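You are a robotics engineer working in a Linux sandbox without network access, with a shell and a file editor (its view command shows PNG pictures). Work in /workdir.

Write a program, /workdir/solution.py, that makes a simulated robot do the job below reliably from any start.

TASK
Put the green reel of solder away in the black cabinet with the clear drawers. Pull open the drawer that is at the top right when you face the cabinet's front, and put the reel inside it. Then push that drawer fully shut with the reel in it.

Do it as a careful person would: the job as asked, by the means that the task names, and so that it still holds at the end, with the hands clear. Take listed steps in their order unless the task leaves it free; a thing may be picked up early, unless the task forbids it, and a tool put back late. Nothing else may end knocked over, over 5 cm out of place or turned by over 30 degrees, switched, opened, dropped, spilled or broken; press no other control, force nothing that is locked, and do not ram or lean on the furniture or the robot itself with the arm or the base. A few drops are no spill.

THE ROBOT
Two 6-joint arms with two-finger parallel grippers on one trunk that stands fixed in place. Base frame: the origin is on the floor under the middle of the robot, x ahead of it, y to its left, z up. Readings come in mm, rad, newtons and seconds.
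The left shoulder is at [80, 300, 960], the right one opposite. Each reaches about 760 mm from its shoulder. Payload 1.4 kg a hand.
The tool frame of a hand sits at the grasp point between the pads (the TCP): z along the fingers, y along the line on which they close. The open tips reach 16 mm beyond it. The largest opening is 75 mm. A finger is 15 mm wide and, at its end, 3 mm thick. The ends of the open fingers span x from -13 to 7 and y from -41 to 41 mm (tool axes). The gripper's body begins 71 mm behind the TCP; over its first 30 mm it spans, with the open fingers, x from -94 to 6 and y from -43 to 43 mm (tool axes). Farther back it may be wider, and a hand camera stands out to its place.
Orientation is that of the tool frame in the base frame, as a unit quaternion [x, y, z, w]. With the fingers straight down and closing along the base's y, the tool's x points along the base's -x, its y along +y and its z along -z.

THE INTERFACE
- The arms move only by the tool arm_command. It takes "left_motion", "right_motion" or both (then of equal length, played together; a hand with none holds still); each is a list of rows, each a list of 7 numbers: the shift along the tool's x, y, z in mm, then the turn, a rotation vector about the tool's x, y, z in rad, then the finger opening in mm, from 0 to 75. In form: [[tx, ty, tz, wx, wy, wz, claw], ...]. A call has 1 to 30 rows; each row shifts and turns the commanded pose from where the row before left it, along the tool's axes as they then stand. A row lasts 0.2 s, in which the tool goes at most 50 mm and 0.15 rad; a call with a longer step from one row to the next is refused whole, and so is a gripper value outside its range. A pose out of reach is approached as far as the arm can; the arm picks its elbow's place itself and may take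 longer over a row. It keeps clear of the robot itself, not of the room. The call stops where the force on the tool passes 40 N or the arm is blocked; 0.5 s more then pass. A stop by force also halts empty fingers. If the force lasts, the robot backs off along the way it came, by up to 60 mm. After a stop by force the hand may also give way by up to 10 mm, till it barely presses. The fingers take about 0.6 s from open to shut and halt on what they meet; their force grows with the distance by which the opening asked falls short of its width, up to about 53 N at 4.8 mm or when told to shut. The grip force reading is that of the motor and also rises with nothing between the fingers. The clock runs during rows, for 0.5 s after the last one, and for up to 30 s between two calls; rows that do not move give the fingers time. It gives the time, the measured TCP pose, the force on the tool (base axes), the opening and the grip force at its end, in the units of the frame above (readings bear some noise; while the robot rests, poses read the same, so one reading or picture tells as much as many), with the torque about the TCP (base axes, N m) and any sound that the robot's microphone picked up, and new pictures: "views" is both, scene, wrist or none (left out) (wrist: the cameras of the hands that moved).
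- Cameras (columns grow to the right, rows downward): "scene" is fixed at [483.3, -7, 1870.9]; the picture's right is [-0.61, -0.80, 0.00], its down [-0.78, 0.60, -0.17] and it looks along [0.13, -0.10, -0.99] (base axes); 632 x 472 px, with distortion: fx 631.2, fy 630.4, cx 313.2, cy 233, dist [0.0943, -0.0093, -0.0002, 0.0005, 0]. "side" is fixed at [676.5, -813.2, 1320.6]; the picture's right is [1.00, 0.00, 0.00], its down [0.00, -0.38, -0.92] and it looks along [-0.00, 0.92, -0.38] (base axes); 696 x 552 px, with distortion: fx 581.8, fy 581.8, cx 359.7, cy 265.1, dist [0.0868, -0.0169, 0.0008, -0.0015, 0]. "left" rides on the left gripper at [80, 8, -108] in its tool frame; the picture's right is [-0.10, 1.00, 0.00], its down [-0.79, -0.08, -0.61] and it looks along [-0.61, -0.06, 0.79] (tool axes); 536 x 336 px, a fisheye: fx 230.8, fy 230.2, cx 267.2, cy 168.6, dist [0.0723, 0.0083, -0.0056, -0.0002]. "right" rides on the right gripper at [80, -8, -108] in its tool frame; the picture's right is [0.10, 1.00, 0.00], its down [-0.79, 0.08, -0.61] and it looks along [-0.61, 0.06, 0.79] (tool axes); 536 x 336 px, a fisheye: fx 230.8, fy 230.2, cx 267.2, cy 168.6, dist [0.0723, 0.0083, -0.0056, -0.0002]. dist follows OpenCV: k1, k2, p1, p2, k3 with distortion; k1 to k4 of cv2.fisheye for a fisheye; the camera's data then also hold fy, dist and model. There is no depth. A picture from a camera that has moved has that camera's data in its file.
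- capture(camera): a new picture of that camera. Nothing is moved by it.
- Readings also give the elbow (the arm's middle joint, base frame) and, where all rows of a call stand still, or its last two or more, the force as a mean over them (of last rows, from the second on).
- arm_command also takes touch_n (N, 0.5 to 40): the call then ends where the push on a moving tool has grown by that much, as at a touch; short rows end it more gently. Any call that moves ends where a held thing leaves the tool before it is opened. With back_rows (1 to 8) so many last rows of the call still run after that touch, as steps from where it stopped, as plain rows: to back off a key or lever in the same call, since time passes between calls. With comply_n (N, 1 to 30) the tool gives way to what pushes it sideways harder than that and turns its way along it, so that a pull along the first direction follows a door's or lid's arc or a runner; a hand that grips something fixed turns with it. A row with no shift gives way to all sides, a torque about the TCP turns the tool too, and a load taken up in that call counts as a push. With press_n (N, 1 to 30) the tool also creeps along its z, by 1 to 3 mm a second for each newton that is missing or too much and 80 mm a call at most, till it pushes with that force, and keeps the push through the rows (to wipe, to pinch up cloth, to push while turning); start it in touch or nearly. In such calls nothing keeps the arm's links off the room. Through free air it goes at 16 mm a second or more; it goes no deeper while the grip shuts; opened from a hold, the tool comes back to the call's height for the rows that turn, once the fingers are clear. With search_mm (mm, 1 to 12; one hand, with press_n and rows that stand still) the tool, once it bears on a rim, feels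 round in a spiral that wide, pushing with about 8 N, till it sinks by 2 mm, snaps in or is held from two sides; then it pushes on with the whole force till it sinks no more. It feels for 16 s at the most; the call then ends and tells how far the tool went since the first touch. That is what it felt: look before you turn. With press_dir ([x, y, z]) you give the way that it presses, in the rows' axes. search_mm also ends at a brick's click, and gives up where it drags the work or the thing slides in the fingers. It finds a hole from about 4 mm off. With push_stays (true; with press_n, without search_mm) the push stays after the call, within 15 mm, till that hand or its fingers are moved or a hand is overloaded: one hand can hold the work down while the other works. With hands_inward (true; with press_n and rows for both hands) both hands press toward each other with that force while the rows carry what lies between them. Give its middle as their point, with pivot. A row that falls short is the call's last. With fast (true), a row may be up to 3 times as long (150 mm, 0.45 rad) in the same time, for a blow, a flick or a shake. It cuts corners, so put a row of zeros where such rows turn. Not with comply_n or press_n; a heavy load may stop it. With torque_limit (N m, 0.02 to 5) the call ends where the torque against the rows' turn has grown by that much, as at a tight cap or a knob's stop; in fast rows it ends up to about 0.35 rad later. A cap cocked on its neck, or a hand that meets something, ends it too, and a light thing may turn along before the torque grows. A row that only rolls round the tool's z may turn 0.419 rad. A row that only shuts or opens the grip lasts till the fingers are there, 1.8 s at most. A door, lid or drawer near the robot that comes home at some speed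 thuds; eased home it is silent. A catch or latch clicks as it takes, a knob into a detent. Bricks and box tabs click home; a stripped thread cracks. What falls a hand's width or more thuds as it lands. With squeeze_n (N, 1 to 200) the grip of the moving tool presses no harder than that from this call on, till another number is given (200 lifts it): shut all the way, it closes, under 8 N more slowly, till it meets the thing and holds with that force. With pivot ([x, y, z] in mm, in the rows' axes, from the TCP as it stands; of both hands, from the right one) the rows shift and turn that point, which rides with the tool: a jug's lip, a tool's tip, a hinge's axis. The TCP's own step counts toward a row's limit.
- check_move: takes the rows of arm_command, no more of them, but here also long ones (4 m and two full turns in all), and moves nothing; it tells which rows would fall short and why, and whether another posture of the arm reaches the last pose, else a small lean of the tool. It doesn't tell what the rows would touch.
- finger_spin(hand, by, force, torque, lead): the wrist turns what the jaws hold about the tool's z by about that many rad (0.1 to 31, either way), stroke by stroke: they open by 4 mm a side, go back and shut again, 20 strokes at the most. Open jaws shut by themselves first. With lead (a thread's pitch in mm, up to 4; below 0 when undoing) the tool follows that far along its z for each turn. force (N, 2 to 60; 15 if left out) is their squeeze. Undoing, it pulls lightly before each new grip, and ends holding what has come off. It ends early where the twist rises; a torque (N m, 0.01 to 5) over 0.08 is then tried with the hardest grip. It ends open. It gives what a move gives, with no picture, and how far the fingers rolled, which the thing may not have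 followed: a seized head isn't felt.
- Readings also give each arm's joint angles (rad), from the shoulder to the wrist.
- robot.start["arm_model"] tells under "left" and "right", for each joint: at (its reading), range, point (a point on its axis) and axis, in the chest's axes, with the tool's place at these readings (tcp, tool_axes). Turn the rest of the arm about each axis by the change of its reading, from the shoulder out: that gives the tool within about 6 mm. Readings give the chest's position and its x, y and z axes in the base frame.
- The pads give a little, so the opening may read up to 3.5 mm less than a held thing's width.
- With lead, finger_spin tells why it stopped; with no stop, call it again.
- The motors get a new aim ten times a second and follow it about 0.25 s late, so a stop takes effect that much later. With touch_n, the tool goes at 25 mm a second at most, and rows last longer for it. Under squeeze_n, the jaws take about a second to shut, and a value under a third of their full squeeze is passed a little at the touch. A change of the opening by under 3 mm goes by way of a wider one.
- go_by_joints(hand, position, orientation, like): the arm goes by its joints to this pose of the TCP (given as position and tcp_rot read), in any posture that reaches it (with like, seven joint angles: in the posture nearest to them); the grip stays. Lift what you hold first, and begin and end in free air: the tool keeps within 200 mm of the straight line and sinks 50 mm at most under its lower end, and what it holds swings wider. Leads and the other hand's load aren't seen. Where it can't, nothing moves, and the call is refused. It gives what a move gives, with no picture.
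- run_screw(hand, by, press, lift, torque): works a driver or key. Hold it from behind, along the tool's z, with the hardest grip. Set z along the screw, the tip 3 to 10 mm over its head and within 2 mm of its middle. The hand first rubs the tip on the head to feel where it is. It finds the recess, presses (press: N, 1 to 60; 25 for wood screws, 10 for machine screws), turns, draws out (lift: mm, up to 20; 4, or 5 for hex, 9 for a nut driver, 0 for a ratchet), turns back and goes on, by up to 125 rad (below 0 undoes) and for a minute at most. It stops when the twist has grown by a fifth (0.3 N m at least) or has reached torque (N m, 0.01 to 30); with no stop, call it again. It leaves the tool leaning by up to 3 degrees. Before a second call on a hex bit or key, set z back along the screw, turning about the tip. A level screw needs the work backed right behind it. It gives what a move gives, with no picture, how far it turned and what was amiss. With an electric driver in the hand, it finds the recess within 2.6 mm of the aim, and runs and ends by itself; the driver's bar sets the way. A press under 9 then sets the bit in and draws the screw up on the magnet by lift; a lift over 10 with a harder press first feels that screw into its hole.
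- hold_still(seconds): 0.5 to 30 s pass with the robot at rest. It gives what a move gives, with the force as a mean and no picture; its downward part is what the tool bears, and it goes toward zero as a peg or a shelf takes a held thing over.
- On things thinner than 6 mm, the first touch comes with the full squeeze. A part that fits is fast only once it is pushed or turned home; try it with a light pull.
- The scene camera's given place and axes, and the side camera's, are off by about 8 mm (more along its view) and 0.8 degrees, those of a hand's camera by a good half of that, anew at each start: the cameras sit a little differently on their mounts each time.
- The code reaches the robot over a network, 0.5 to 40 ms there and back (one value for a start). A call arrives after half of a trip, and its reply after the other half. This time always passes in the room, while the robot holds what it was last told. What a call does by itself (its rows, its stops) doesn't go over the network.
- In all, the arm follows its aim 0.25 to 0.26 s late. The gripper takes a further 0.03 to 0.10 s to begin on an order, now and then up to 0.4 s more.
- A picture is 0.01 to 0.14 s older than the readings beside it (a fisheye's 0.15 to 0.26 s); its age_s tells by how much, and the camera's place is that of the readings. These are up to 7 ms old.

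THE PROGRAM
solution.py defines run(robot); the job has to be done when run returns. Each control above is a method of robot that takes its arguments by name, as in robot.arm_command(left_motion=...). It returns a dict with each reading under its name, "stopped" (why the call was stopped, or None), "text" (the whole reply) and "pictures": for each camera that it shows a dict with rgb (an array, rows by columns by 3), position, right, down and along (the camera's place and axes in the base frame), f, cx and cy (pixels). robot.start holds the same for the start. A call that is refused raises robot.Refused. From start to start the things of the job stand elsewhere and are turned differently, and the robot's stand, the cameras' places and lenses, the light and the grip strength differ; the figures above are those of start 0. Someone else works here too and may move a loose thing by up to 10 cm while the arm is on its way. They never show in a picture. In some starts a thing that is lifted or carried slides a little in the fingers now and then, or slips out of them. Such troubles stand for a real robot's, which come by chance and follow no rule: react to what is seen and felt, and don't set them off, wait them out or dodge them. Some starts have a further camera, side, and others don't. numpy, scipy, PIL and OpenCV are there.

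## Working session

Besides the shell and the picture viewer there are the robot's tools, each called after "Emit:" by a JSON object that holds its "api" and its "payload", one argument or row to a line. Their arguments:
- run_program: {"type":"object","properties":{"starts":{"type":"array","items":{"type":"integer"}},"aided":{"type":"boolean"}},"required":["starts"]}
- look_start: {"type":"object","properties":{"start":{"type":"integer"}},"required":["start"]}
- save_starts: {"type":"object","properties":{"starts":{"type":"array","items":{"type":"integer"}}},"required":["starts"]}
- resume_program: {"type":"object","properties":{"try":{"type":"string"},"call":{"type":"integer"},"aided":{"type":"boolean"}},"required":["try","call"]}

Start 0 reads:
time: 0.0
left_position: [396.9, 297.3, 886.9]
left_tcp_rot: [0.005, 1.0, -0.004, 0.0]
left_force: [0.3, -0.5, 0.1]
left_torque: [0.02, -0.01, -0.01]
left_finger_gap: 75.1
left_grasp_force: 0.0
left_joint angles: [0.005, 0.464, 0.0, 1.623, 1.054, 1.562, -0.005]
left_elbow: [196.9, 300.6, 1197.6]
right_position: [399.1, -300.1, 886.0]
right_tcp_rot: [-0.005, 1.0, -0.003, 0.005]
right_force: [0.3, 0.5, -0.3]
right_torque: [-0.01, -0.04, 0.02]
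right_finger_gap: 75.1
right_grasp_force: 0.1
right_joint angles: [0.003, 0.464, 0.0, 1.627, 1.04, 1.578, -0.007]
right_elbow: [196.5, -298.4, 1196.6]
chest position: [0.0, -0.1, 959.9]
chest axes: [[1.0, 0.0, 0.0], [0.0, 1.0, 0.0], [0.0, 0.0, 1.0]]
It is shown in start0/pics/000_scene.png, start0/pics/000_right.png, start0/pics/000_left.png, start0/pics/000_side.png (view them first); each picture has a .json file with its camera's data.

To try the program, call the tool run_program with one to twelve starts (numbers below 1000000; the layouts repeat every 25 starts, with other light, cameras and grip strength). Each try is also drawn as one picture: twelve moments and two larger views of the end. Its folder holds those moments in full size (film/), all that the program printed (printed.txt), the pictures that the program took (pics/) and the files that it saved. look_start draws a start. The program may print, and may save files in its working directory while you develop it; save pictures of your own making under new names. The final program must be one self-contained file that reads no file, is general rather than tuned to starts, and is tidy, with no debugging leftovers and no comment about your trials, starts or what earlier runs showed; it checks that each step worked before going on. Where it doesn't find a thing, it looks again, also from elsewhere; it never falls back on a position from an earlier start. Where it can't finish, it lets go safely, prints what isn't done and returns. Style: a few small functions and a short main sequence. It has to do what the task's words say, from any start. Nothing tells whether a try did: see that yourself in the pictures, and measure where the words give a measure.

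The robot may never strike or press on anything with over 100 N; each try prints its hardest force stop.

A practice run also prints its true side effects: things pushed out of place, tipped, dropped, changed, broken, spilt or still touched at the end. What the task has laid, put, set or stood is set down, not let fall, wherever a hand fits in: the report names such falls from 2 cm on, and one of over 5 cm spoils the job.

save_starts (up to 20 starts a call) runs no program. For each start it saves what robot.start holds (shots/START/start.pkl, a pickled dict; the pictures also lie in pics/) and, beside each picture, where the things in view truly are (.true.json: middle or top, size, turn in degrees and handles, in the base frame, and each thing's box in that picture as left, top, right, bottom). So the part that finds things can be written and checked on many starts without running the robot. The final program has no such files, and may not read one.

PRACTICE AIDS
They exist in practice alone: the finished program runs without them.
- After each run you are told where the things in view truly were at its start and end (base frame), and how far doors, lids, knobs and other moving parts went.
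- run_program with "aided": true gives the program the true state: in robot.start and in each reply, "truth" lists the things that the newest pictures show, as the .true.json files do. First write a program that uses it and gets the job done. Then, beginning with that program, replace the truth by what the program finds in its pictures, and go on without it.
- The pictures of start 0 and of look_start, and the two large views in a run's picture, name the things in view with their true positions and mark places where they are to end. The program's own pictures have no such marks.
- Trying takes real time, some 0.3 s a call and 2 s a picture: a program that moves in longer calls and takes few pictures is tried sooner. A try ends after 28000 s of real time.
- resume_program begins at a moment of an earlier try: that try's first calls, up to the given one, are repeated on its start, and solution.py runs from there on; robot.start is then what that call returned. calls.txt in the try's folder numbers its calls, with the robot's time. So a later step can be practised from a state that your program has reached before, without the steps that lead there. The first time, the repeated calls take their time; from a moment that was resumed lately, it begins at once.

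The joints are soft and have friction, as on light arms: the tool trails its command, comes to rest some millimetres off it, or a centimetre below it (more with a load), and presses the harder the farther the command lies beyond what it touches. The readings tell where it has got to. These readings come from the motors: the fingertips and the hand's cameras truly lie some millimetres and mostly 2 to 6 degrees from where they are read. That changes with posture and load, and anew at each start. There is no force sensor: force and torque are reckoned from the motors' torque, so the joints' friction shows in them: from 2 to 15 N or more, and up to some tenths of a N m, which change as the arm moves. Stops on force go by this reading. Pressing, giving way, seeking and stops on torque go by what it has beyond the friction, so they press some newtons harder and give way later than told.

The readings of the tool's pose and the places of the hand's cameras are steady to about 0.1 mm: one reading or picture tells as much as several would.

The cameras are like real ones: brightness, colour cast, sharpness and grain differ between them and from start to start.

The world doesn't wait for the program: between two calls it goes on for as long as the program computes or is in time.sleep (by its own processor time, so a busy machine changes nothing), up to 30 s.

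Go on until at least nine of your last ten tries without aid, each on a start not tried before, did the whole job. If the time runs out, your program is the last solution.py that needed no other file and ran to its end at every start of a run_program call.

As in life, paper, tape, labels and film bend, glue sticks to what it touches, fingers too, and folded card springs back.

```bash
cd /workdir && ls -laR . | head -50 && cat start0/pics/*.json | head -150; nproc; python3 -V
```

```text
.:
total 16
drwxr-xr-x  4 agent agent 4096 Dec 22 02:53 .
drwxr-xr-x 22 root  root  4096 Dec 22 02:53 ..
drwxr-xr-x  2 agent agent 4096 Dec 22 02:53 pics
drwxr-xr-x  3 agent agent 4096 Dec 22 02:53 start0

./pics:
total 8
drwxr-xr-x 2 agent agent 4096 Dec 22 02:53 .
drwxr-xr-x 4 agent agent 4096 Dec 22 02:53 ..

./start0:
total 12
drwxr-xr-x 3 agent agent 4096 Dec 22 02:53 .
drwxr-xr-x 4 agent agent 4096 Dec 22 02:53 ..
drwxr-xr-x 2 agent agent 4096 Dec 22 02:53 pics

./start0/pics:
total 1348
drwxr-xr-x 2 agent agent   4096 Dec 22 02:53 .
drwxr-xr-x 3 agent agent   4096 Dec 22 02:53 ..
-rw-r--r-- 1 agent agent    273 Jan  1  1970 000_left.json
-rw-r--r-- 1 agent agent 246288 Jan  1  1970 000_left.png
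-rw-r--r-- 1 agent agent    272 Jan  1  1970 000_right.json
-rw-r--r-- 1 agent agent 218461 Jan  1  1970 000_right.png
-rw-r--r-- 1 agent agent    274 Jan  1  1970 000_scene.json
-rw-r--r-- 1 agent agent 409139 Jan  1  1970 000_scene.png
-rw-r--r-- 1 agent agent    272 Jan  1  1970 000_side.json
-rw-r--r-- 1 agent agent 471611 Jan  1  1970 000_side.png
{"position": [317.1, 306.8, 994.3], "right": [0.1088, 0.9941, -0.007], "down": [0.7861, -0.0817, 0.6127], "along": [0.6085, -0.0723, -0.7902], "f": 230.8, "cx": 267.2, "cy": 168.6, "fy": 230.2, "dist": [0.0723, 0.0083, -0.0056, -0.0002], "model": "fisheye", "age_s": 0.201}{"position": [318.2, -307.6, 992.0], "right": [-0.1062, 0.9943, -0.006], "down": [0.7799, 0.087, 0.6197], "along": [0.6168, 0.0611, -0.7847], "f": 230.8, "cx": 267.2, "cy": 168.6, "fy": 230.2, "dist": [0.0723, 0.0083, -0.0056, -0.0002], "model": "fisheye", "age_s": 0.206}{"position": [483.3, -7.0, 1870.9], "right": [-0.6057, -0.7957, 0.0], "down": [-0.7844, 0.5971, -0.1679], "along": [0.1336, -0.1017, -0.9858], "f": 631.2, "cx": 313.2, "cy": 233.0, "fy": 630.4, "dist": [0.0943, -0.0093, -0.0002, 0.0005, 0], "model": "radial", "age_s": 0.08}{"position": [676.5, -813.2, 1320.6], "right": [1.0, 0.0042, 0.0], "down": [0.0016, -0.3826, -0.9239], "along": [-0.0039, 0.9239, -0.3826], "f": 581.8, "cx": 359.7, "cy": 265.1, "fy": 581.8, "dist": [0.0868, -0.0169, 0.0008, -0.0015, 0], "model": "radial", "age_s": 0.068}2
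Python 3.13.15
```

View /workdir/start0/pics/000_scene.png

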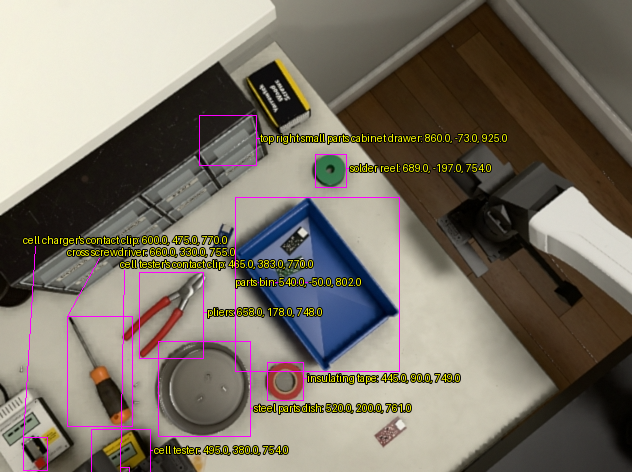

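View /workdir/start0/pics/000_right.png

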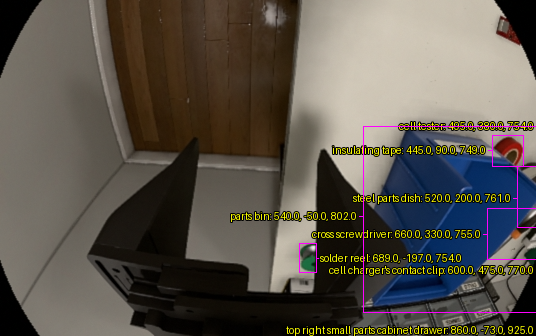

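View /workdir/start0/pics/000_left.png

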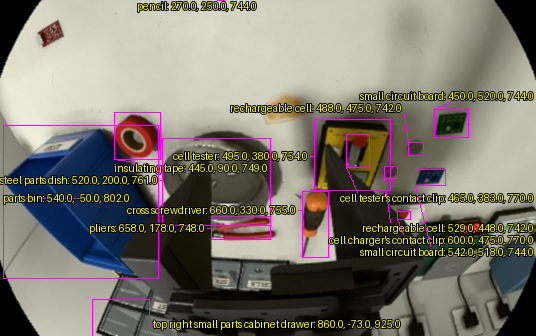

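View /workdir/start0/pics/000_side.png

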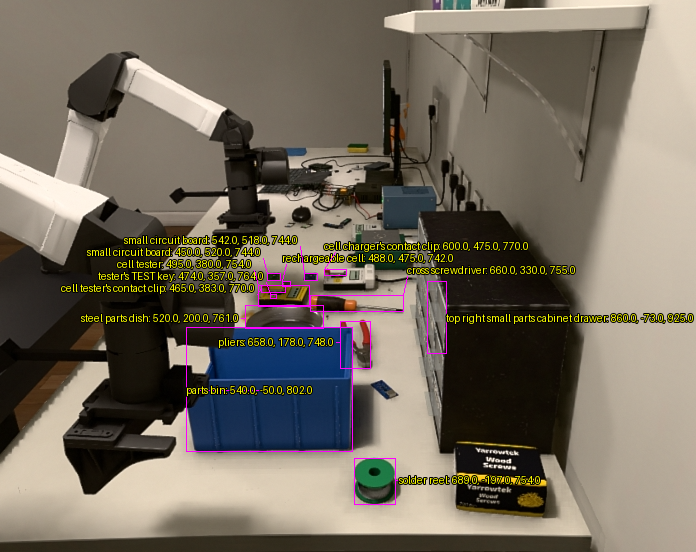

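Emit:
{"api": "save_starts", "payload": {
  "starts": [0,1,2,3,4,5,6,7,8,9,10,11,12,13,14,15,16,17,18,19]
}}

```text
shots/0: start.pkl, pics/000_scene.true.json, pics/000_right.true.json, pics/000_left.true.json, pics/000_side.true.json
shots/1: start.pkl, pics/000_scene.true.json, pics/000_right.true.json, pics/000_left.true.json, pics/000_side.true.json
shots/2: start.pkl, pics/000_scene.true.json, pics/000_right.true.json, pics/000_left.true.json, pics/000_side.true.json
shots/3: start.pkl, pics/000_scene.true.json, pics/000_right.true.json, pics/000_left.true.json, pics/000_side.true.json
shots/4: start.pkl, pics/000_scene.true.json, pics/000_right.true.json, pics/000_left.true.json, pics/000_side.true.json
shots/5: start.pkl, pics/000_scene.true.json, pics/000_right.true.json, pics/000_left.true.json, pics/000_side.true.json
shots/6: start.pkl, pics/000_scene.true.json, pics/000_right.true.json, pics/000_left.true.json, pics/000_side.true.json
shots/7: start.pkl, pics/000_scene.true.json, pics/000_right.true.json, pics/000_left.true.json, pics/000_side.true.json
shots/8: start.pkl, pics/000_scene.true.json, pics/000_right.true.json, pics/000_left.true.json, pics/000_side.true.json
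shots/9: start.pkl, pics/000_scene.true.json, pics/000_right.true.json, pics/000_left.true.json, pics/000_side.true.json
shots/10: start.pkl, pics/000_scene.true.json, pics/000_right.true.json, pics/000_left.true.json, pics/000_side.true.json
shots/11: start.pkl, pics/000_scene.true.json, pics/000_right.true.json, pics/000_left.true.json, pics/000_side.true.json
shots/12: start.pkl, pics/000_scene.true.json, pics/000_right.true.json, pics/000_left.true.json, pics/000_side.true.json
shots/13: start.pkl, pics/000_scene.true.json, pics/000_right.true.json, pics/000_left.true.json, pics/000_side.true.json
shots/14: start.pkl, pics/000_scene.true.json, pics/000_right.true.json, pics/000_left.true.json, pics/000_side.true.json
shots/15: start.pkl, pics/000_scene.true.json, pics/000_right.true.json, pics/000_left.true.json, pics/000_side.true.json
shots/16: start.pkl, pics/000_scene.true.json, pics/000_right.true.json, pics/000_left.true.json, pics/000_side.true.json
shots/17: start.pkl, pics/000_scene.true.json, pics/000_right.true.json, pics/000_left.true.json, pics/000_side.true.json
shots/18: start.pkl, pics/000_scene.true.json, pics/000_right.true.json, pics/000_left.true.json, pics/000_side.true.json
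shots/19: start.pkl, pics/000_scene.true.json, pics/000_right.true.json, pics/000_left.true.json, pics/000_side.true.json
```

Emit:
{"api": "look_start", "payload": {
  "start": 1
}}

```text
time: 0.0
left_position: [397.9, 299.2, 885.8]
left_tcp_rot: [0.004, 1.0, 0.001, 0.002]
left_force: [0.4, 0.3, 0.2]
left_torque: [-0.02, -0.01, -0.02]
left_finger_gap: 74.9
left_grasp_force: 0.1
left_joint angles: [0.005, 0.466, 0.0, 1.625, 1.047, 1.573, -0.003]
left_elbow: [200.0, 295.8, 1194.8]
right_position: [397.6, -301.7, 884.5]
right_tcp_rot: [0.0, 1.0, 0.0, 0.002]
right_force: [0.1, 0.0, -0.1]
right_torque: [0.0, 0.02, -0.01]
right_finger_gap: 74.9
right_grasp_force: 0.0
right_joint angles: [-0.003, 0.466, 0.0, 1.63, 1.042, 1.571, -0.003]
right_elbow: [200.8, -300.2, 1194.0]
chest position: [0.1, -0.2, 960.0]
chest axes: [[1.0, 0.0, 0.0], [0.0, 1.0, 0.0], [0.0, 0.0, 1.0]]
pictures: runs/002_start1/pics/000_scene.png, runs/002_start1/pics/000_right.png, runs/002_start1/pics/000_left.png, runs/002_start1/pics/000_side.png
```

Emit:
{"api": "save_starts", "payload": {
  "starts": [20,21,22,23,24,25,26,27,28,29,30,31,32,33,34,35,36,37,38,39]
}}

```text
shots/20: start.pkl, pics/000_scene.true.json, pics/000_right.true.json, pics/000_left.true.json, pics/000_side.true.json
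shots/21: start.pkl, pics/000_scene.true.json, pics/000_right.true.json, pics/000_left.true.json, pics/000_side.true.json
shots/22: start.pkl, pics/000_scene.true.json, pics/000_right.true.json, pics/000_left.true.json, pics/000_side.true.json
shots/23: start.pkl, pics/000_scene.true.json, pics/000_right.true.json, pics/000_left.true.json, pics/000_side.true.json
shots/24: start.pkl, pics/000_scene.true.json, pics/000_right.true.json, pics/000_left.true.json, pics/000_side.true.json
shots/25: start.pkl, pics/000_scene.true.json, pics/000_right.true.json, pics/000_left.true.json, pics/000_side.true.json
shots/26: start.pkl, pics/000_scene.true.json, pics/000_right.true.json, pics/000_left.true.json, pics/000_side.true.json
shots/27: start.pkl, pics/000_scene.true.json, pics/000_right.true.json, pics/000_left.true.json, pics/000_side.true.json
shots/28: start.pkl, pics/000_scene.true.json, pics/000_right.true.json, pics/000_left.true.json, pics/000_side.true.json
shots/29: start.pkl, pics/000_scene.true.json, pics/000_right.true.json, pics/000_left.true.json, pics/000_side.true.json
shots/30: start.pkl, pics/000_scene.true.json, pics/000_right.true.json, pics/000_left.true.json, pics/000_side.true.json
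shots/31: start.pkl, pics/000_scene.true.json, pics/000_right.true.json, pics/000_left.true.json, pics/000_side.true.json
shots/32: start.pkl, pics/000_scene.true.json, pics/000_right.true.json, pics/000_left.true.json, pics/000_side.true.json
shots/33: start.pkl, pics/000_scene.true.json, pics/000_right.true.json, pics/000_left.true.json, pics/000_side.true.json
shots/34: start.pkl, pics/000_scene.true.json, pics/000_right.true.json, pics/000_left.true.json, pics/000_side.true.json
shots/35: start.pkl, pics/000_scene.true.json, pics/000_right.true.json, pics/000_left.true.json, pics/000_side.true.json
shots/36: start.pkl, pics/000_scene.true.json, pics/000_right.true.json, pics/000_left.true.json, pics/000_side.true.json
shots/37: start.pkl, pics/000_scene.true.json, pics/000_right.true.json, pics/000_left.true.json, pics/000_side.true.json
shots/38: start.pkl, pics/000_scene.true.json, pics/000_right.true.json, pics/000_left.true.json, pics/000_side.true.json
shots/39: start.pkl, pics/000_scene.true.json, pics/000_right.true.json, pics/000_left.true.json, pics/000_side.true.json
```

```bash
cd /workdir && ls shots/0 shots/0/pics; cat shots/0/pics/000_scene.true.json; echo; cat shots/0/pics/000_side.true.json; echo; python3 -c "
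import pickle
d=pickle.load(open('shots/0/start.pkl','rb'))
for k,v in d.items():
    if k=='pictures':
        for c,p in v.items(): print(c,{a:(b if a!='rgb' else b.shape) for a,b in p.items()})
    else: print(k,repr(v))
"
```

```text
shots/0:
pics
start.pkl

shots/0/pics:
000_left.json
000_left.png
000_left.true.json
000_right.json
000_right.png
000_right.true.json
000_scene.json
000_scene.png
000_scene.true.json
000_side.json
000_side.png
000_side.true.json
{"time_s": 0.0, "things": [{"name": "top right small parts cabinet drawer", "centre": [860.0, -73.0, 925.0], "handles": [[777.0, -73.0, 941.0]], "moves": "slides", "axis": [-1.0, 0.0, 0.0], "now": 0.0, "shut_open": [0.0, 125.0], "box": [199, 115, 256, 165]}, {"name": "solder reel", "centre": [689.0, -197.0, 754.0], "size": [54.0, 54.0, 28.0], "yaw": 175.0, "tilt": 0, "foot_top_z": [740.0, 768.0], "box": [315, 154, 346, 187]}, {"name": "tester's TEST key", "centre": [474.0, 357.0, 764.0], "handles": [[474.0, 357.0, 765.0]], "moves": "slides", "axis": [0.0, 0.0, -1.0], "now": -0.0, "shut_open": [0.0, 2.0]}, {"name": "cell tester's contact clip", "centre": [465.0, 383.0, 770.0], "handles": [[451.0, 385.0, 774.0]], "moves": "turns", "axis": [0.1, 0.99, 0.0], "pivot": [495.0, 380.0, 766.0], "now": -0.0, "shut_open": [0.0, 100.0], "box": [120, 467, 129, 475]}, {"name": "cell tester", "centre": [495.0, 380.0, 754.0], "size": [81.0, 99.0, 29.0], "yaw": -96.0, "tilt": 0, "foot_top_z": [740.0, 769.0], "box": [91, 429, 150, 473]}, {"name": "pencil", "centre": [270.0, 250.0, 744.0], "size": [172.0, 8.0, 8.0], "yaw": -90.0, "tilt": 0, "foot_top_z": [740.0, 748.0]}, {"name": "steel parts dish", "centre": [520.0, 200.0, 761.0], "size": [150.0, 146.0, 42.0], "yaw": -90.0, "tilt": 0, "foot_top_z": [740.0, 782.0], "box": [158, 341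, 250, 436]}, {"name": "rechargeable cell", "centre": [488.0, 475.0, 742.0], "size": [20.0, 20.0, 3.0], "yaw": -66.0, "tilt": 0, "foot_top_z": [740.0, 743.0]}, {"name": "rechargeable cell", "centre": [529.0, 448.0, 742.0], "size": [20.0, 20.0, 3.0], "yaw": -116.0, "tilt": 0, "foot_top_z": [740.0, 743.0]}, {"name": "insulating tape", "centre": [445.0, 90.0, 749.0], "size": [62.0, 62.0, 19.0], "yaw": -90.0, "tilt": 0, "foot_top_z": [740.0, 759.0], "box": [267, 362, 303, 400]}, {"name": "small circuit board", "centre": [450.0, 520.0, 744.0], "size": [42.0, 30.0, 7.0], "yaw": -83.0, "tilt": 0, "foot_top_z": [740.0, 747.0]}, {"name": "cross screwdriver", "centre": [660.0, 330.0, 755.0], "size": [204.0, 34.0, 31.0], "yaw": -6.0, "tilt": 0, "foot_top_z": [740.0, 771.0], "handles": [[604.0, 336.0, 755.0]], "box": [67, 316, 132, 426]}, {"name": "cell charger's contact clip", "centre": [600.0, 475.0, 770.0], "handles": [[586.0, 475.0, 774.0]], "moves": "turns", "axis": [0.0, 1.0, 0.0], "pivot": [630.0, 475.0, 766.0], "now": -0.0, "shut_open": [0.0, 100.0], "box": [23, 437, 47, 470]}, {"name": "small circuit board", "centre": [542.0, 518.0, 744.0], "size": [42.0, 30.0, 7.0], "yaw": -89.0, "tilt": 0, "foot_top_z": [740.0, 747.0]}, {"name": "parts bin", "centre": [540.0, -50.0, 802.0], "size": [150.0, 235.0, 125.0], "yaw": -90.0, "tilt": 0, "foot_top_z": [740.0, 865.0], "handles": [[426.0, -50.0, 805.0]], "box": [235, 197, 399, 371]}, {"name": "pliers", "centre": [658.0, 178.0, 748.0], "size": [173.0, 40.0, 16.0], "yaw": -81.0, "tilt": 1, "foot_top_z": [738.0, 757.0], "handles": [[659.0, 219.0, 747.0]], "box": [139, 272, 203, 358]}]}
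{"time_s": 0.0, "things": [{"name": "top right small parts cabinet drawer", "centre": [860.0, -73.0, 925.0], "handles": [[777.0, -73.0, 941.0]], "moves": "slides", "axis": [-1.0, 0.0, 0.0], "now": 0.0, "shut_open": [0.0, 125.0], "box": [427, 281, 446, 353]}, {"name": "solder reel", "centre": [689.0, -197.0, 754.0], "size": [54.0, 54.0, 28.0], "yaw": 175.0, "tilt": 0, "foot_top_z": [740.0, 768.0], "box": [354, 458, 395, 504]}, {"name": "tester's TEST key", "centre": [474.0, 357.0, 764.0], "handles": [[474.0, 357.0, 765.0]], "moves": "slides", "axis": [0.0, 0.0, -1.0], "now": -0.0, "shut_open": [0.0, 2.0], "box": [270, 294, 276, 298]}, {"name": "cell tester's contact clip", "centre": [465.0, 383.0, 770.0], "handles": [[451.0, 385.0, 774.0]], "moves": "turns", "axis": [0.1, 0.99, 0.0], "pivot": [495.0, 380.0, 766.0], "now": -0.0, "shut_open": [0.0, 100.0], "box": [261, 285, 285, 292]}, {"name": "cell tester", "centre": [495.0, 380.0, 754.0], "size": [81.0, 99.0, 29.0], "yaw": -96.0, "tilt": 0, "foot_top_z": [740.0, 769.0], "box": [258, 285, 309, 306]}, {"name": "pencil", "centre": [270.0, 250.0, 744.0], "size": [172.0, 8.0, 8.0], "yaw": -90.0, "tilt": 0, "foot_top_z": [740.0, 748.0]}, {"name": "steel parts dish", "centre": [520.0, 200.0, 761.0], "size": [150.0, 146.0, 42.0], "yaw": -90.0, "tilt": 0, "foot_top_z": [740.0, 782.0], "box": [245, 305, 323, 328]}, {"name": "rechargeable cell", "centre": [488.0, 475.0, 742.0], "size": [20.0, 20.0, 3.0], "yaw": -66.0, "tilt": 0, "foot_top_z": [740.0, 743.0], "box": [282, 281, 290, 286]}, {"name": "rechargeable cell", "centre": [529.0, 448.0, 742.0], "size": [20.0, 20.0, 3.0], "yaw": -116.0, "tilt": 0, "foot_top_z": [740.0, 743.0]}, {"name": "insulating tape", "centre": [445.0, 90.0, 749.0], "size": [62.0, 62.0, 19.0], "yaw": -90.0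, "tilt": 0, "foot_top_z": [740.0, 759.0]}, {"name": "small circuit board", "centre": [450.0, 520.0, 744.0], "size": [42.0, 30.0, 7.0], "yaw": -83.0, "tilt": 0, "foot_top_z": [740.0, 747.0], "box": [267, 273, 280, 280]}, {"name": "cross screwdriver", "centre": [660.0, 330.0, 755.0], "size": [204.0, 34.0, 31.0], "yaw": -6.0, "tilt": 0, "foot_top_z": [740.0, 771.0], "handles": [[604.0, 336.0, 755.0]], "box": [310, 295, 403, 311]}, {"name": "cell charger's contact clip", "centre": [600.0, 475.0, 770.0], "handles": [[586.0, 475.0, 774.0]], "moves": "turns", "axis": [0.0, 1.0, 0.0], "pivot": [630.0, 475.0, 766.0], "now": -0.0, "shut_open": [0.0, 100.0], "box": [324, 269, 346, 275]}, {"name": "small circuit board", "centre": [542.0, 518.0, 744.0], "size": [42.0, 30.0, 7.0], "yaw": -89.0, "tilt": 0, "foot_top_z": [740.0, 747.0], "box": [304, 273, 317, 280]}, {"name": "parts bin", "centre": [540.0, -50.0, 802.0], "size": [150.0, 235.0, 125.0], "yaw": -90.0, "tilt": 0, "foot_top_z": [740.0, 865.0], "handles": [[426.0, -50.0, 805.0]], "box": [186, 327, 352, 451]}, {"name": "pliers", "centre": [658.0, 178.0, 748.0], "size": [173.0, 40.0, 16.0], "yaw": -81.0, "tilt": 1, "foot_top_z": [738.0, 757.0], "handles": [[659.0, 219.0, 747.0]], "box": [340, 321, 370, 368]}]}
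stopped None
text 'time: 0.0\nleft_position: [396.9, 297.3, 886.9]\nleft_tcp_rot: [0.005, 1.0, -0.004, 0.0]\nleft_force: [0.3, -0.5, 0.1]\nleft_torque: [0.02, -0.01, -0.01]\nleft_finger_gap: 75.1\nleft_grasp_force: 0.0\nleft_joint angles: [0.005, 0.464, 0.0, 1.623, 1.054, 1.562, -0.005]\nleft_elbow: [196.9, 300.6, 1197.6]\nright_position: [399.1, -300.1, 886.0]\nright_tcp_rot: [-0.005, 1.0, -0.003, 0.005]\nright_force: [0.3, 0.5, -0.3]\nright_torque: [-0.01, -0.04, 0.02]\nright_finger_gap: 75.1\nright_grasp_force: 0.1\nright_joint angles: [0.003, 0.464, 0.0, 1.627, 1.04, 1.578, -0.007]\nright_elbow: [196.5, -298.4, 1196.6]\nchest position: [0.0, -0.1, 959.9]\nchest axes: [[1.0, 0.0, 0.0], [0.0, 1.0, 0.0], [0.0, 0.0, 1.0]]'
time 0.0
left_position [396.9, 297.3, 886.9]
left_tcp_rot [0.005, 1.0, -0.004, 0.0]
left_force [0.3, -0.5, 0.1]
left_torque [0.02, -0.01, -0.01]
left_finger_gap 75.1
left_grasp_force 0.0
left_joint angles [0.005, 0.464, 0.0, 1.623, 1.054, 1.562, -0.005]
left_elbow [196.9, 300.6, 1197.6]
right_position [399.1, -300.1, 886.0]
right_tcp_rot [-0.005, 1.0, -0.003, 0.005]
right_force [0.3, 0.5, -0.3]
right_torque [-0.01, -0.04, 0.02]
right_finger_gap 75.1
right_grasp_force 0.1
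right_joint angles [0.003, 0.464, 0.0, 1.627, 1.04, 1.578, -0.007]
right_elbow [196.5, -298.4, 1196.6]
chest position [0.0, -0.1, 959.9]
chest axes [[1.0, 0.0, 0.0], [0.0, 1.0, 0.0], [0.0, 0.0, 1.0]]
scene {'position': array([ 483.3,   -7. , 1870.9]), 'right': array([-0.6057, -0.7957,  0.    ]), 'down': array([-0.7844,  0.5971, -0.1679]), 'along': array([ 0.1336, -0.1017, -0.9858]), 'f': 631.2, 'cx': 313.2, 'cy': 233.0, 'fy': 630.4, 'dist': array([ 0.0943, -0.0093, -0.0002,  0.0005,  0.    ]), 'model': 'radial', 'age_s': 0.08, 'rgb': (472, 632, 3)}
right {'position': array([ 318.2, -307.6,  992. ]), 'right': array([-0.1062,  0.9943, -0.006 ]), 'down': array([0.7799, 0.087 , 0.6197]), 'along': array([ 0.6168,  0.0611, -0.7847]), 'f': 230.8, 'cx': 267.2, 'cy': 168.6, 'fy': 230.2, 'dist': array([ 0.0723,  0.0083, -0.0056, -0.0002]), 'model': 'fisheye', 'age_s': 0.206, 'rgb': (336, 536, 3)}
left {'position': array([317.1, 306.8, 994.3]), 'right': array([ 0.1088,  0.9941, -0.007 ]), 'down': array([ 0.7861, -0.0817,  0.6127]), 'along': array([ 0.6085, -0.0723, -0.7902]), 'f': 230.8, 'cx': 267.2, 'cy': 168.6, 'fy': 230.2, 'dist': array([ 0.0723,  0.0083, -0.0056, -0.0002]), 'model': 'fisheye', 'age_s': 0.201, 'rgb': (336, 536, 3)}
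side {'position': array([ 676.5, -813.2, 1320.6]), 'right': array([1.    , 0.0042, 0.    ]), 'down': array([ 0.0016, -0.3826, -0.9239]), 'along': array([-0.0039,  0.9239, -0.3826]), 'f': 581.8, 'cx': 359.7, 'cy': 265.1, 'fy': 581.8, 'dist': array([ 0.0868, -0.0169,  0.0008, -0.0015,  0.    ]), 'model': 'radial', 'age_s': 0.068, 'rgb': (552, 696, 3)}
arm_model {'left': {'at': [0.00506, 0.46408, 0.0, 1.62351, 1.05383, 1.56277, -0.00524], 'range': [[-2.58309, 3.01942], [-1.53589, 2.05949], [0.0, 0.0], [0.03491, 3.05433], [-1.53589, 1.53589], [0.03491, 3.10669], [-2.05949, 2.05949]], 'point': [[60.0, 300.0, -40.9], [80.0, 299.9, 0.0], [80.0, 299.9, 0.0], [198.2, 299.3, 236.1], [440.8, 298.1, 167.2], [480.3, 297.9, 93.2], [440.8, 297.8, 57.9]], 'axis': [[0.0, 0.0, -1.0], [0.005, 1.0, 0.0], [0.0, 0.0, 0.0], [0.005, 1.0, 0.0], [0.005, 1.0, 0.0], [1.0, -0.005, 0.0002], [-0.0001, 0.008, 1.0]], 'slides': [False, False, False, False, False, False, False], 'tcp': [396.9, 297.2, -73.1], 'tool_axes': [[-1.0, 0.0102, -0.0002], [0.0102, 0.9999, -0.008], [0.0001, -0.008, -1.0]]}, 'right': {'at': [0.00349, 0.46391, 0.0, 1.62612, 1.04074, 1.57708, -0.00646], 'range': [[-2.58309, 3.01942], [-1.53589, 2.05949], [0.0, 0.0], [0.03491, 3.05433], [-1.53589, 1.53589], [0.03491, 3.10669], [-2.05949, 2.05949]], 'point': [[60.0, -300.0, -40.9], [80.0, -299.9, 0.0], [80.0, -299.9, 0.0], [198.1, -299.5, 236.1], [440.6, -298.6, 166.6], [480.9, -298.5, 93.0], [441.8, -298.9, 57.3]], 'axis': [[0.0, 0.0, 1.0], [-0.0036, 1.0, 0.0], [0.0, 0.0, 0.0], [-0.0036, 1.0, 0.0], [-0.0036, 1.0, 0.0], [-0.9999, -0.0036, -0.0107], [0.0107, -0.0062, -0.9999]], 'slides': [False, False, False, False, False, False, False], 'tcp': [399.2, -300.1, -74.2], 'tool_axes': [[-0.9999, -0.01, -0.0106], [-0.01, 0.9999, -0.0063], [0.0107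, -0.0062, -0.9999]]}}
```

```bash
cd /workdir && cat > tab.py <<'E'
import json,glob,pickle,numpy as np
for s in range(40):
    T={}
    for f in glob.glob(f'shots/{s}/pics/*.true.json'):
        for t in json.load(open(f))['things']: T[t['name']]=t
    d=pickle.load(open(f'shots/{s}/start.pkl','rb'))
    dr=[t for n,t in T.items() if 'drawer' in n]
    r=T.get('solder reel'); b=T.get('parts bin')
    print(s,[(t['centre'],t['handles'],t['axis'],t['shut_open']) for t in dr], r and (r['centre'],r['size'],r['tilt']), b and (b['centre'],b['yaw']), d['pictures']['scene']['position'], 'side' in d['pictures'])
E
python3 tab.py
python3 - <<'E'
from PIL import Image
for cam in ['scene','side']:
  for k in range(2):
    W=Image.new('RGB',(632*3,472*4))
    for i in range(12):
        s=k*12+i
        im=Image.open(f'/workdir/shots/{s}/pics/000_{cam}.png').resize((632,472))
        W.paste(im,((i%3)*632,(i//3)*472))
    W.save(f'/workdir/pics/m_{cam}{k}.png')
E
```

```text
0 [([860.0, -73.0, 925.0], [[777.0, -73.0, 941.0]], [-1.0, 0.0, 0.0], [0.0, 125.0])] ([689.0, -197.0, 754.0], [54.0, 54.0, 28.0], 0) ([540.0, -50.0, 802.0], -90.0) [ 483.3   -7.  1870.9] True
1 [([860.0, -173.0, 925.0], [[777.0, -173.0, 941.0]], [-1.0, 0.0, 0.0], [0.0, 125.0])] ([684.0, -280.0, 754.0], [54.0, 54.0, 28.0], 0) ([540.0, -150.0, 802.0], -90.0) [ 405.8  -65.7 1855.9] TrueTraceback (most recent call last):
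  File "/workdir/tab.py", line 9, in <module>
    print(s,[(t['centre'],t['handles'],t['axis'],t['shut_open']) for t in dr], r and (r['centre'],r['size'],r['tilt']), b and (b['centre'],b['yaw']), d['pictures']['scene']['position'], 'side' in d['pictures'])
              ~^^^^^^^^^^
KeyError: 'centre'
```

```bash
cd /workdir && cat > tab.py <<'E'
import json,glob,pickle,numpy as np
for s in range(40):
    T={}
    for f in glob.glob(f'shots/{s}/pics/*.true.json'):
        for t in json.load(open(f))['things']: T[t['name']]=t
    d=pickle.load(open(f'shots/{s}/start.pkl','rb'))
    dr=[t for n,t in T.items() if 'drawer' in n]
    r=T.get('solder reel'); b=T.get('parts bin')
    print(s,[(t.get('centre',t),t.get('handles'),t.get('axis')) for t in dr], r and (r.get('centre',r),r.get('size'),r.get('tilt')), b and (b.get('centre'),b.get('yaw')), d['pictures']['scene']['position'], 'side' in d['pictures'])
E
python3 tab.py
```

```text
0 [([860.0, -73.0, 925.0], [[777.0, -73.0, 941.0]], [-1.0, 0.0, 0.0])] ([689.0, -197.0, 754.0], [54.0, 54.0, 28.0], 0) ([540.0, -50.0, 802.0], -90.0) [ 483.3   -7.  1870.9] True
1 [([860.0, -173.0, 925.0], [[777.0, -173.0, 941.0]], [-1.0, 0.0, 0.0])] ([684.0, -280.0, 754.0], [54.0, 54.0, 28.0], 0) ([540.0, -150.0, 802.0], -90.0) [ 405.8  -65.7 1855.9] True
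2 [([860.0, -73.0, 925.0], [[777.0, -73.0, 941.0]], [-1.0, 0.0, 0.0]), ({'name': 'top right small parts cabinet drawer inside', 'top': [862.0, -73.0, 906.0], 'size': [88.0, 145.0], 'yaw': -90.0}, None, None)] ([681.0, -220.0, 754.0], [54.0, 54.0, 28.0], 0) None [ 497.6 -160.  1861.5] True
3 [([769.0, -165.0, 925.0], [[710.0, -106.0, 941.0]], [-0.71, 0.71, 0.0]), ({'name': 'top right small parts cabinet drawer inside', 'top': [770.0, -166.0, 906.0], 'size': [88.0, 145.0], 'yaw': -135.0}, None, None), ([769.0, -165.0, 848.0], [[710.0, -106.0, 864.0]], [-0.71, 0.71, 0.0]), ([769.0, -165.0, 770.0], [[710.0, -106.0, 786.0]], [-0.71, 0.71, 0.0])] ([566.0, -127.0, 754.0], [54.0, 54.0, 28.0], 0) ([559.0, 78.0, 802.0], -135.0) [ 461.4   53.6 1872.7] True
4 [([769.0, -165.0, 925.0], [[710.0, -106.0, 941.0]], [-0.71, 0.71, 0.0]), ({'name': 'top right small parts cabinet drawer inside', 'top': [770.0, -166.0, 906.0], 'size': [88.0, 145.0], 'yaw': -135.0}, None, None), ([769.0, -165.0, 848.0], [[710.0, -106.0, 864.0]], [-0.71, 0.71, 0.0]), ([769.0, -165.0, 770.0], [[710.0, -106.0, 786.0]], [-0.71, 0.71, 0.0])] ([533.0, -115.0, 754.0], [54.0, 54.0, 28.0], 0) ([559.0, 78.0, 802.0], -135.0) [ 334.7 -170.2 1867. ] True
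5 [([860.0, -73.0, 925.0], [[777.0, -73.0, 941.0]], [-1.0, 0.0, 0.0])] ([683.0, -193.0, 754.0], [54.0, 54.0, 28.0], 0) ([540.0, -50.0, 802.0], -90.0) [ 503.5   -9.9 1876.9] True
6 [([769.0, -165.0, 925.0], [[710.0, -106.0, 941.0]], [-0.71, 0.71, 0.0]), ({'name': 'top right small parts cabinet drawer inside', 'top': [770.0, -166.0, 906.0], 'size': [88.0, 145.0], 'yaw': -135.0}, None, None), ([769.0, -165.0, 848.0], [[710.0, -106.0, 864.0]], [-0.71, 0.71, 0.0]), ([769.0, -165.0, 770.0], [[710.0, -106.0, 786.0]], [-0.71, 0.71, 0.0])] ([540.0, -100.0, 754.0], [54.0, 54.0, 28.0], 0) ([559.0, 78.0, 802.0], -135.0) [ 209.6  -85.3 1839.4] True
7 [([769.0, -165.0, 925.0], [[710.0, -106.0, 941.0]], [-0.71, 0.71, 0.0]), ({'name': 'top right small parts cabinet drawer inside', 'top': [770.0, -166.0, 906.0], 'size': [88.0, 145.0], 'yaw': -135.0}, None, None), ([769.0, -165.0, 848.0], [[710.0, -106.0, 864.0]], [-0.71, 0.71, 0.0]), ([769.0, -165.0, 770.0], [[710.0, -106.0, 786.0]], [-0.71, 0.71, 0.0])] ([556.0, -107.0, 754.0], [54.0, 54.0, 28.0], 0) ([559.0, 78.0, 802.0], -135.0) [ 308.2   72.2 1850.9] True
8 [([860.0, -73.0, 925.0], [[777.0, -73.0, 941.0]], [-1.0, 0.0, 0.0]), ({'name': 'top right small parts cabinet drawer inside', 'top': [862.0, -73.0, 906.0], 'size': [88.0, 145.0], 'yaw': -90.0}, None, None)] ([654.0, -191.0, 754.0], [54.0, 54.0, 28.0], 0) None [ 416.3  108.2 1850.5] True
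9 [([860.0, -73.0, 925.0], [[777.0, -73.0, 941.0]], [-1.0, 0.0, 0.0]), ({'name': 'top right small parts cabinet drawer inside', 'top': [862.0, -73.0, 906.0], 'size': [88.0, 145.0], 'yaw': -90.0}, None, None)] ([655.0, -182.0, 754.0], [54.0, 54.0, 28.0], 0) None [ 368.8  -11.2 1840.9] True
10 [([769.0, -165.0, 925.0], [[710.0, -106.0, 941.0]], [-0.71, 0.71, 0.0]), ({'name': 'top right small parts cabinet drawer inside', 'top': [770.0, -166.0, 906.0], 'size': [88.0, 145.0], 'yaw': -135.0}, None, None), ([769.0, -165.0, 848.0], [[710.0, -106.0, 864.0]], [-0.71, 0.71, 0.0]), ([769.0, -165.0, 770.0], [[710.0, -106.0, 786.0]], [-0.71, 0.71, 0.0])] ([571.0, -120.0, 754.0], [54.0, 54.0, 28.0], 0) ([559.0, 78.0, 802.0], -135.0) [ 272.3   -7.7 1854.6] True
11 [([860.0, -173.0, 925.0], [[777.0, -173.0, 941.0]], [-1.0, 0.0, 0.0])] ([660.0, -277.0, 754.0], [54.0, 54.0, 28.0], 0) ([540.0, -150.0, 802.0], -90.0) [ 409.6   53.3 1856.2] True
12 [([769.0, -165.0, 925.0], [[710.0, -106.0, 941.0]], [-0.71, 0.71, 0.0]), ({'name': 'top right small parts cabinet drawer inside', 'top': [770.0, -166.0, 906.0], 'size': [88.0, 145.0], 'yaw': -135.0}, None, None), ([769.0, -165.0, 848.0], [[710.0, -106.0, 864.0]], [-0.71, 0.71, 0.0]), ([769.0, -165.0, 770.0], [[710.0, -106.0, 786.0]], [-0.71, 0.71, 0.0])] ([554.0, -118.0, 754.0], [54.0, 54.0, 28.0], 0) ([559.0, 78.0, 802.0], -135.0) [ 286.4  -83.3 1860.9] True
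13 [([860.0, -73.0, 925.0], [[777.0, -73.0, 941.0]], [-1.0, 0.0, 0.0]), ({'name': 'top right small parts cabinet drawer inside', 'top': [862.0, -73.0, 906.0], 'size': [88.0, 145.0], 'yaw': -90.0}, None, None)] ([669.0, -181.0, 754.0], [54.0, 54.0, 28.0], 0) None [ 484.5 -172.4 1858.5] True
14 [([860.0, -73.0, 925.0], [[777.0, -73.0, 941.0]], [-1.0, 0.0, 0.0]), ({'name': 'top right small parts cabinet drawer inside', 'top': [862.0, -73.0, 906.0], 'size': [88.0, 145.0], 'yaw': -90.0}, None, None)] ([680.0, -193.0, 754.0], [54.0, 54.0, 28.0], 0) None [ 356.4  -98.1 2199.8] True
15 [([860.0, -73.0, 925.0], [[777.0, -73.0, 941.0]], [-1.0, 0.0, 0.0]), ({'name': 'top right small parts cabinet drawer inside', 'top': [862.0, -73.0, 906.0], 'size': [88.0, 145.0], 'yaw': -90.0}, None, None)] ([655.0, -197.0, 754.0], [54.0, 54.0, 28.0], 0) None [ 531.1   58.2 1882.1] True
16 [([769.0, -165.0, 925.0], [[710.0, -106.0, 941.0]], [-0.71, 0.71, 0.0]), ({'name': 'top right small parts cabinet drawer inside', 'top': [770.0, -166.0, 906.0], 'size': [88.0, 145.0], 'yaw': -135.0}, None, None), ([769.0, -165.0, 848.0], [[710.0, -106.0, 864.0]], [-0.71, 0.71, 0.0]), ([769.0, -165.0, 770.0], [[710.0, -106.0, 786.0]], [-0.71, 0.71, 0.0])] ([525.0, -124.0, 754.0], [54.0, 54.0, 28.0], 0) ([559.0, 78.0, 802.0], -135.0) [ 270.3  139.8 1825.4] True
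17 [([769.0, -165.0, 925.0], [[710.0, -106.0, 941.0]], [-0.71, 0.71, 0.0]), ({'name': 'top right small parts cabinet drawer inside', 'top': [770.0, -166.0, 906.0], 'size': [88.0, 145.0], 'yaw': -135.0}, None, None), ([769.0, -165.0, 848.0], [[710.0, -106.0, 864.0]], [-0.71, 0.71, 0.0]), ([769.0, -165.0, 770.0], [[710.0, -106.0, 786.0]], [-0.71, 0.71, 0.0])] ([559.0, -111.0, 754.0], [54.0, 54.0, 28.0], 0) ([559.0, 78.0, 802.0], -135.0) [ 386.6   51.2 1868.1] True
18 [([860.0, -73.0, 925.0], [[777.0, -73.0, 941.0]], [-1.0, 0.0, 0.0])] ([682.0, -173.0, 754.0], [54.0, 54.0, 28.0], 0) ([540.0, -50.0, 802.0], -90.0) [ 426.5  177.2 1839.2] True
19 [([769.0, -165.0, 925.0], [[710.0, -106.0, 941.0]], [-0.71, 0.71, 0.0]), ({'name': 'top right small parts cabinet drawer inside', 'top': [770.0, -166.0, 906.0], 'size': [88.0, 145.0], 'yaw': -135.0}, None, None), ([769.0, -165.0, 848.0], [[710.0, -106.0, 864.0]], [-0.71, 0.71, 0.0]), ([769.0, -165.0, 770.0], [[710.0, -106.0, 786.0]], [-0.71, 0.71, 0.0])] ([566.0, -125.0, 754.0], [54.0, 54.0, 28.0], 0) ([559.0, 78.0, 802.0], -135.0) [ 375.   131.5 1848.7] True
20 [([860.0, -73.0, 925.0], [[777.0, -73.0, 941.0]], [-1.0, 0.0, 0.0]), ({'name': 'top right small parts cabinet drawer inside', 'top': [862.0, -73.0, 906.0], 'size': [88.0, 145.0], 'yaw': -90.0}, None, None)] ([654.0, -180.0, 754.0], [54.0, 54.0, 28.0], 0) None [ 3.5520e+02 -3.0000e-01  1.8376e+03] True
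21 [([860.0, -73.0, 925.0], [[777.0, -73.0, 941.0]], [-1.0, 0.0, 0.0])] ([683.0, -182.0, 754.0], [54.0, 54.0, 28.0], 0) ([540.0, -50.0, 802.0], -90.0) [ 472.2 -201.2 1844.9] True
22 [([769.0, -165.0, 925.0], [[710.0, -106.0, 941.0]], [-0.71, 0.71, 0.0]), ({'name': 'top right small parts cabinet drawer inside', 'top': [770.0, -166.0, 906.0], 'size': [88.0, 145.0], 'yaw': -135.0}, None, None), ([769.0, -165.0, 848.0], [[710.0, -106.0, 864.0]], [-0.71, 0.71, 0.0]), ([769.0, -165.0, 770.0], [[710.0, -106.0, 786.0]], [-0.71, 0.71, 0.0])] ([554.0, -115.0, 754.0], [54.0, 54.0, 28.0], 0) ([559.0, 78.0, 802.0], -135.0) [ 283.5  186.3 1808.2] True
23 [([769.0, -165.0, 925.0], [[710.0, -106.0, 941.0]], [-0.71, 0.71, 0.0]), ({'name': 'top right small parts cabinet drawer inside', 'top': [770.0, -166.0, 906.0], 'size': [88.0, 145.0], 'yaw': -135.0}, None, None), ([769.0, -165.0, 848.0], [[710.0, -106.0, 864.0]], [-0.71, 0.71, 0.0]), ([769.0, -165.0, 770.0], [[710.0, -106.0, 786.0]], [-0.71, 0.71, 0.0])] ([550.0, -132.0, 754.0], [54.0, 54.0, 28.0], 0) ([559.0, 78.0, 802.0], -135.0) [ 302.4  -98.6 1866.2] True
24 [([860.0, -73.0, 925.0], [[777.0, -73.0, 941.0]], [-1.0, 0.0, 0.0])] ([687.0, -187.0, 754.0], [54.0, 54.0, 28.0], 0) ([540.0, -50.0, 802.0], -90.0) [ 492.2  208.8 1851.5] True
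25 [([860.0, -73.0, 925.0], [[777.0, -73.0, 941.0]], [-1.0, 0.0, 0.0])] ([689.0, -197.0, 754.0], [54.0, 54.0, 28.0], 0) ([540.0, -50.0, 802.0], -90.0) [ 508.1    4.7 1876.3] True
26 [([860.0, -173.0, 925.0], [[777.0, -173.0, 941.0]], [-1.0, 0.0, 0.0])] ([684.0, -280.0, 754.0], [54.0, 54.0, 28.0], 0) ([540.0, -150.0, 802.0], -90.0) [ 489.9  -45.6 1879. ] True
27 [([860.0, -73.0, 925.0], [[777.0, -73.0, 941.0]], [-1.0, 0.0, 0.0]), ({'name': 'top right small parts cabinet drawer inside', 'top': [862.0, -73.0, 906.0], 'size': [88.0, 145.0], 'yaw': -90.0}, None, None)] ([681.0, -220.0, 754.0], [54.0, 54.0, 28.0], 0) None [ 420.8 -236.5 1819.4] True
28 [([769.0, -165.0, 925.0], [[710.0, -106.0, 941.0]], [-0.71, 0.71, 0.0]), ({'name': 'top right small parts cabinet drawer inside', 'top': [770.0, -166.0, 906.0], 'size': [88.0, 145.0], 'yaw': -135.0}, None, None), ([769.0, -165.0, 848.0], [[710.0, -106.0, 864.0]], [-0.71, 0.71, 0.0]), ([769.0, -165.0, 770.0], [[710.0, -106.0, 786.0]], [-0.71, 0.71, 0.0])] ([566.0, -127.0, 754.0], [54.0, 54.0, 28.0], 0) ([559.0, 78.0, 802.0], -135.0) [ 146.  -171.7 1811.4] True
29 [([769.0, -165.0, 925.0], [[710.0, -106.0, 941.0]], [-0.71, 0.71, 0.0]), ({'name': 'top right small parts cabinet drawer inside', 'top': [770.0, -166.0, 906.0], 'size': [88.0, 145.0], 'yaw': -135.0}, None, None), ([769.0, -165.0, 848.0], [[710.0, -106.0, 864.0]], [-0.71, 0.71, 0.0]), ([769.0, -165.0, 770.0], [[710.0, -106.0, 786.0]], [-0.71, 0.71, 0.0])] ([533.0, -115.0, 754.0], [54.0, 54.0, 28.0], 0) ([559.0, 78.0, 802.0], -135.0) [ 262.9 -336.9 1817.9] True
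30 [([860.0, -73.0, 925.0], [[777.0, -73.0, 941.0]], [-1.0, 0.0, 0.0])] ([683.0, -193.0, 754.0], [54.0, 54.0, 28.0], 0) ([540.0, -50.0, 802.0], -90.0) [ 349.5   19.9 1833.5] True
31 [([769.0, -165.0, 925.0], [[710.0, -106.0, 941.0]], [-0.71, 0.71, 0.0]), ({'name': 'top right small parts cabinet drawer inside', 'top': [770.0, -166.0, 906.0], 'size': [88.0, 145.0], 'yaw': -135.0}, None, None), ([769.0, -165.0, 848.0], [[710.0, -106.0, 864.0]], [-0.71, 0.71, 0.0]), ([769.0, -165.0, 770.0], [[710.0, -106.0, 786.0]], [-0.71, 0.71, 0.0])] ([540.0, -100.0, 754.0], [54.0, 54.0, 28.0], 0) ([559.0, 78.0, 802.0], -135.0) [ 339.1  -77.6 1873.2] True
32 [([769.0, -165.0, 925.0], [[710.0, -106.0, 941.0]], [-0.71, 0.71, 0.0]), ({'name': 'top right small parts cabinet drawer inside', 'top': [770.0, -166.0, 906.0], 'size': [88.0, 145.0], 'yaw': -135.0}, None, None), ([769.0, -165.0, 848.0], [[710.0, -106.0, 864.0]], [-0.71, 0.71, 0.0]), ([769.0, -165.0, 770.0], [[710.0, -106.0, 786.0]], [-0.71, 0.71, 0.0])] ([556.0, -107.0, 754.0], [54.0, 54.0, 28.0], 0) ([559.0, 78.0, 802.0], -135.0) [ 507.6   89.3 1865.6] True
33 [([860.0, -73.0, 925.0], [[777.0, -73.0, 941.0]], [-1.0, 0.0, 0.0]), ({'name': 'top right small parts cabinet drawer inside', 'top': [862.0, -73.0, 906.0], 'size': [88.0, 145.0], 'yaw': -90.0}, None, None)] ([654.0, -191.0, 754.0], [54.0, 54.0, 28.0], 0) None [ 316.8   31.5 1817.4] True
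34 [([860.0, -73.0, 925.0], [[777.0, -73.0, 941.0]], [-1.0, 0.0, 0.0])] ([655.0, -182.0, 754.0], [54.0, 54.0, 28.0], 0) ([540.0, -50.0, 802.0], -90.0) [ 637.5 -133.7 1883.2] True
35 [([769.0, -165.0, 925.0], [[710.0, -106.0, 941.0]], [-0.71, 0.71, 0.0]), ({'name': 'top right small parts cabinet drawer inside', 'top': [770.0, -166.0, 906.0], 'size': [88.0, 145.0], 'yaw': -135.0}, None, None), ([769.0, -165.0, 848.0], [[710.0, -106.0, 864.0]], [-0.71, 0.71, 0.0]), ([769.0, -165.0, 770.0], [[710.0, -106.0, 786.0]], [-0.71, 0.71, 0.0])] ([571.0, -120.0, 754.0], [54.0, 54.0, 28.0], 0) ([559.0, 78.0, 802.0], -135.0) [ 237.   -28.5 1846.3] True
36 [([860.0, -173.0, 925.0], [[777.0, -173.0, 941.0]], [-1.0, 0.0, 0.0]), ({'name': 'top right small parts cabinet drawer inside', 'top': [862.0, -173.0, 906.0], 'size': [88.0, 145.0], 'yaw': -90.0}, None, None)] ([660.0, -277.0, 754.0], [54.0, 54.0, 28.0], 0) ([540.0, -150.0, 802.0], -90.0) [ 507.1 -194.1 1863.1] True
37 [([769.0, -165.0, 925.0], [[710.0, -106.0, 941.0]], [-0.71, 0.71, 0.0]), ({'name': 'top right small parts cabinet drawer inside', 'top': [770.0, -166.0, 906.0], 'size': [88.0, 145.0], 'yaw': -135.0}, None, None), ([769.0, -165.0, 848.0], [[710.0, -106.0, 864.0]], [-0.71, 0.71, 0.0]), ([769.0, -165.0, 770.0], [[710.0, -106.0, 786.0]], [-0.71, 0.71, 0.0])] ([554.0, -118.0, 754.0], [54.0, 54.0, 28.0], 0) ([559.0, 78.0, 802.0], -135.0) [ 440.2  247.3 1815.4] True
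38 [([860.0, -73.0, 925.0], [[777.0, -73.0, 941.0]], [-1.0, 0.0, 0.0])] ([669.0, -181.0, 754.0], [54.0, 54.0, 28.0], 0) ([540.0, -50.0, 802.0], -90.0) [ 476.6  -49.7 1871.4] True
39 [([860.0, -73.0, 925.0], [[777.0, -73.0, 941.0]], [-1.0, 0.0, 0.0])] ([680.0, -193.0, 754.0], [54.0, 54.0, 28.0], 0) ([540.0, -50.0, 802.0], -90.0) [ 283.8  149.4 2169.8] True
```

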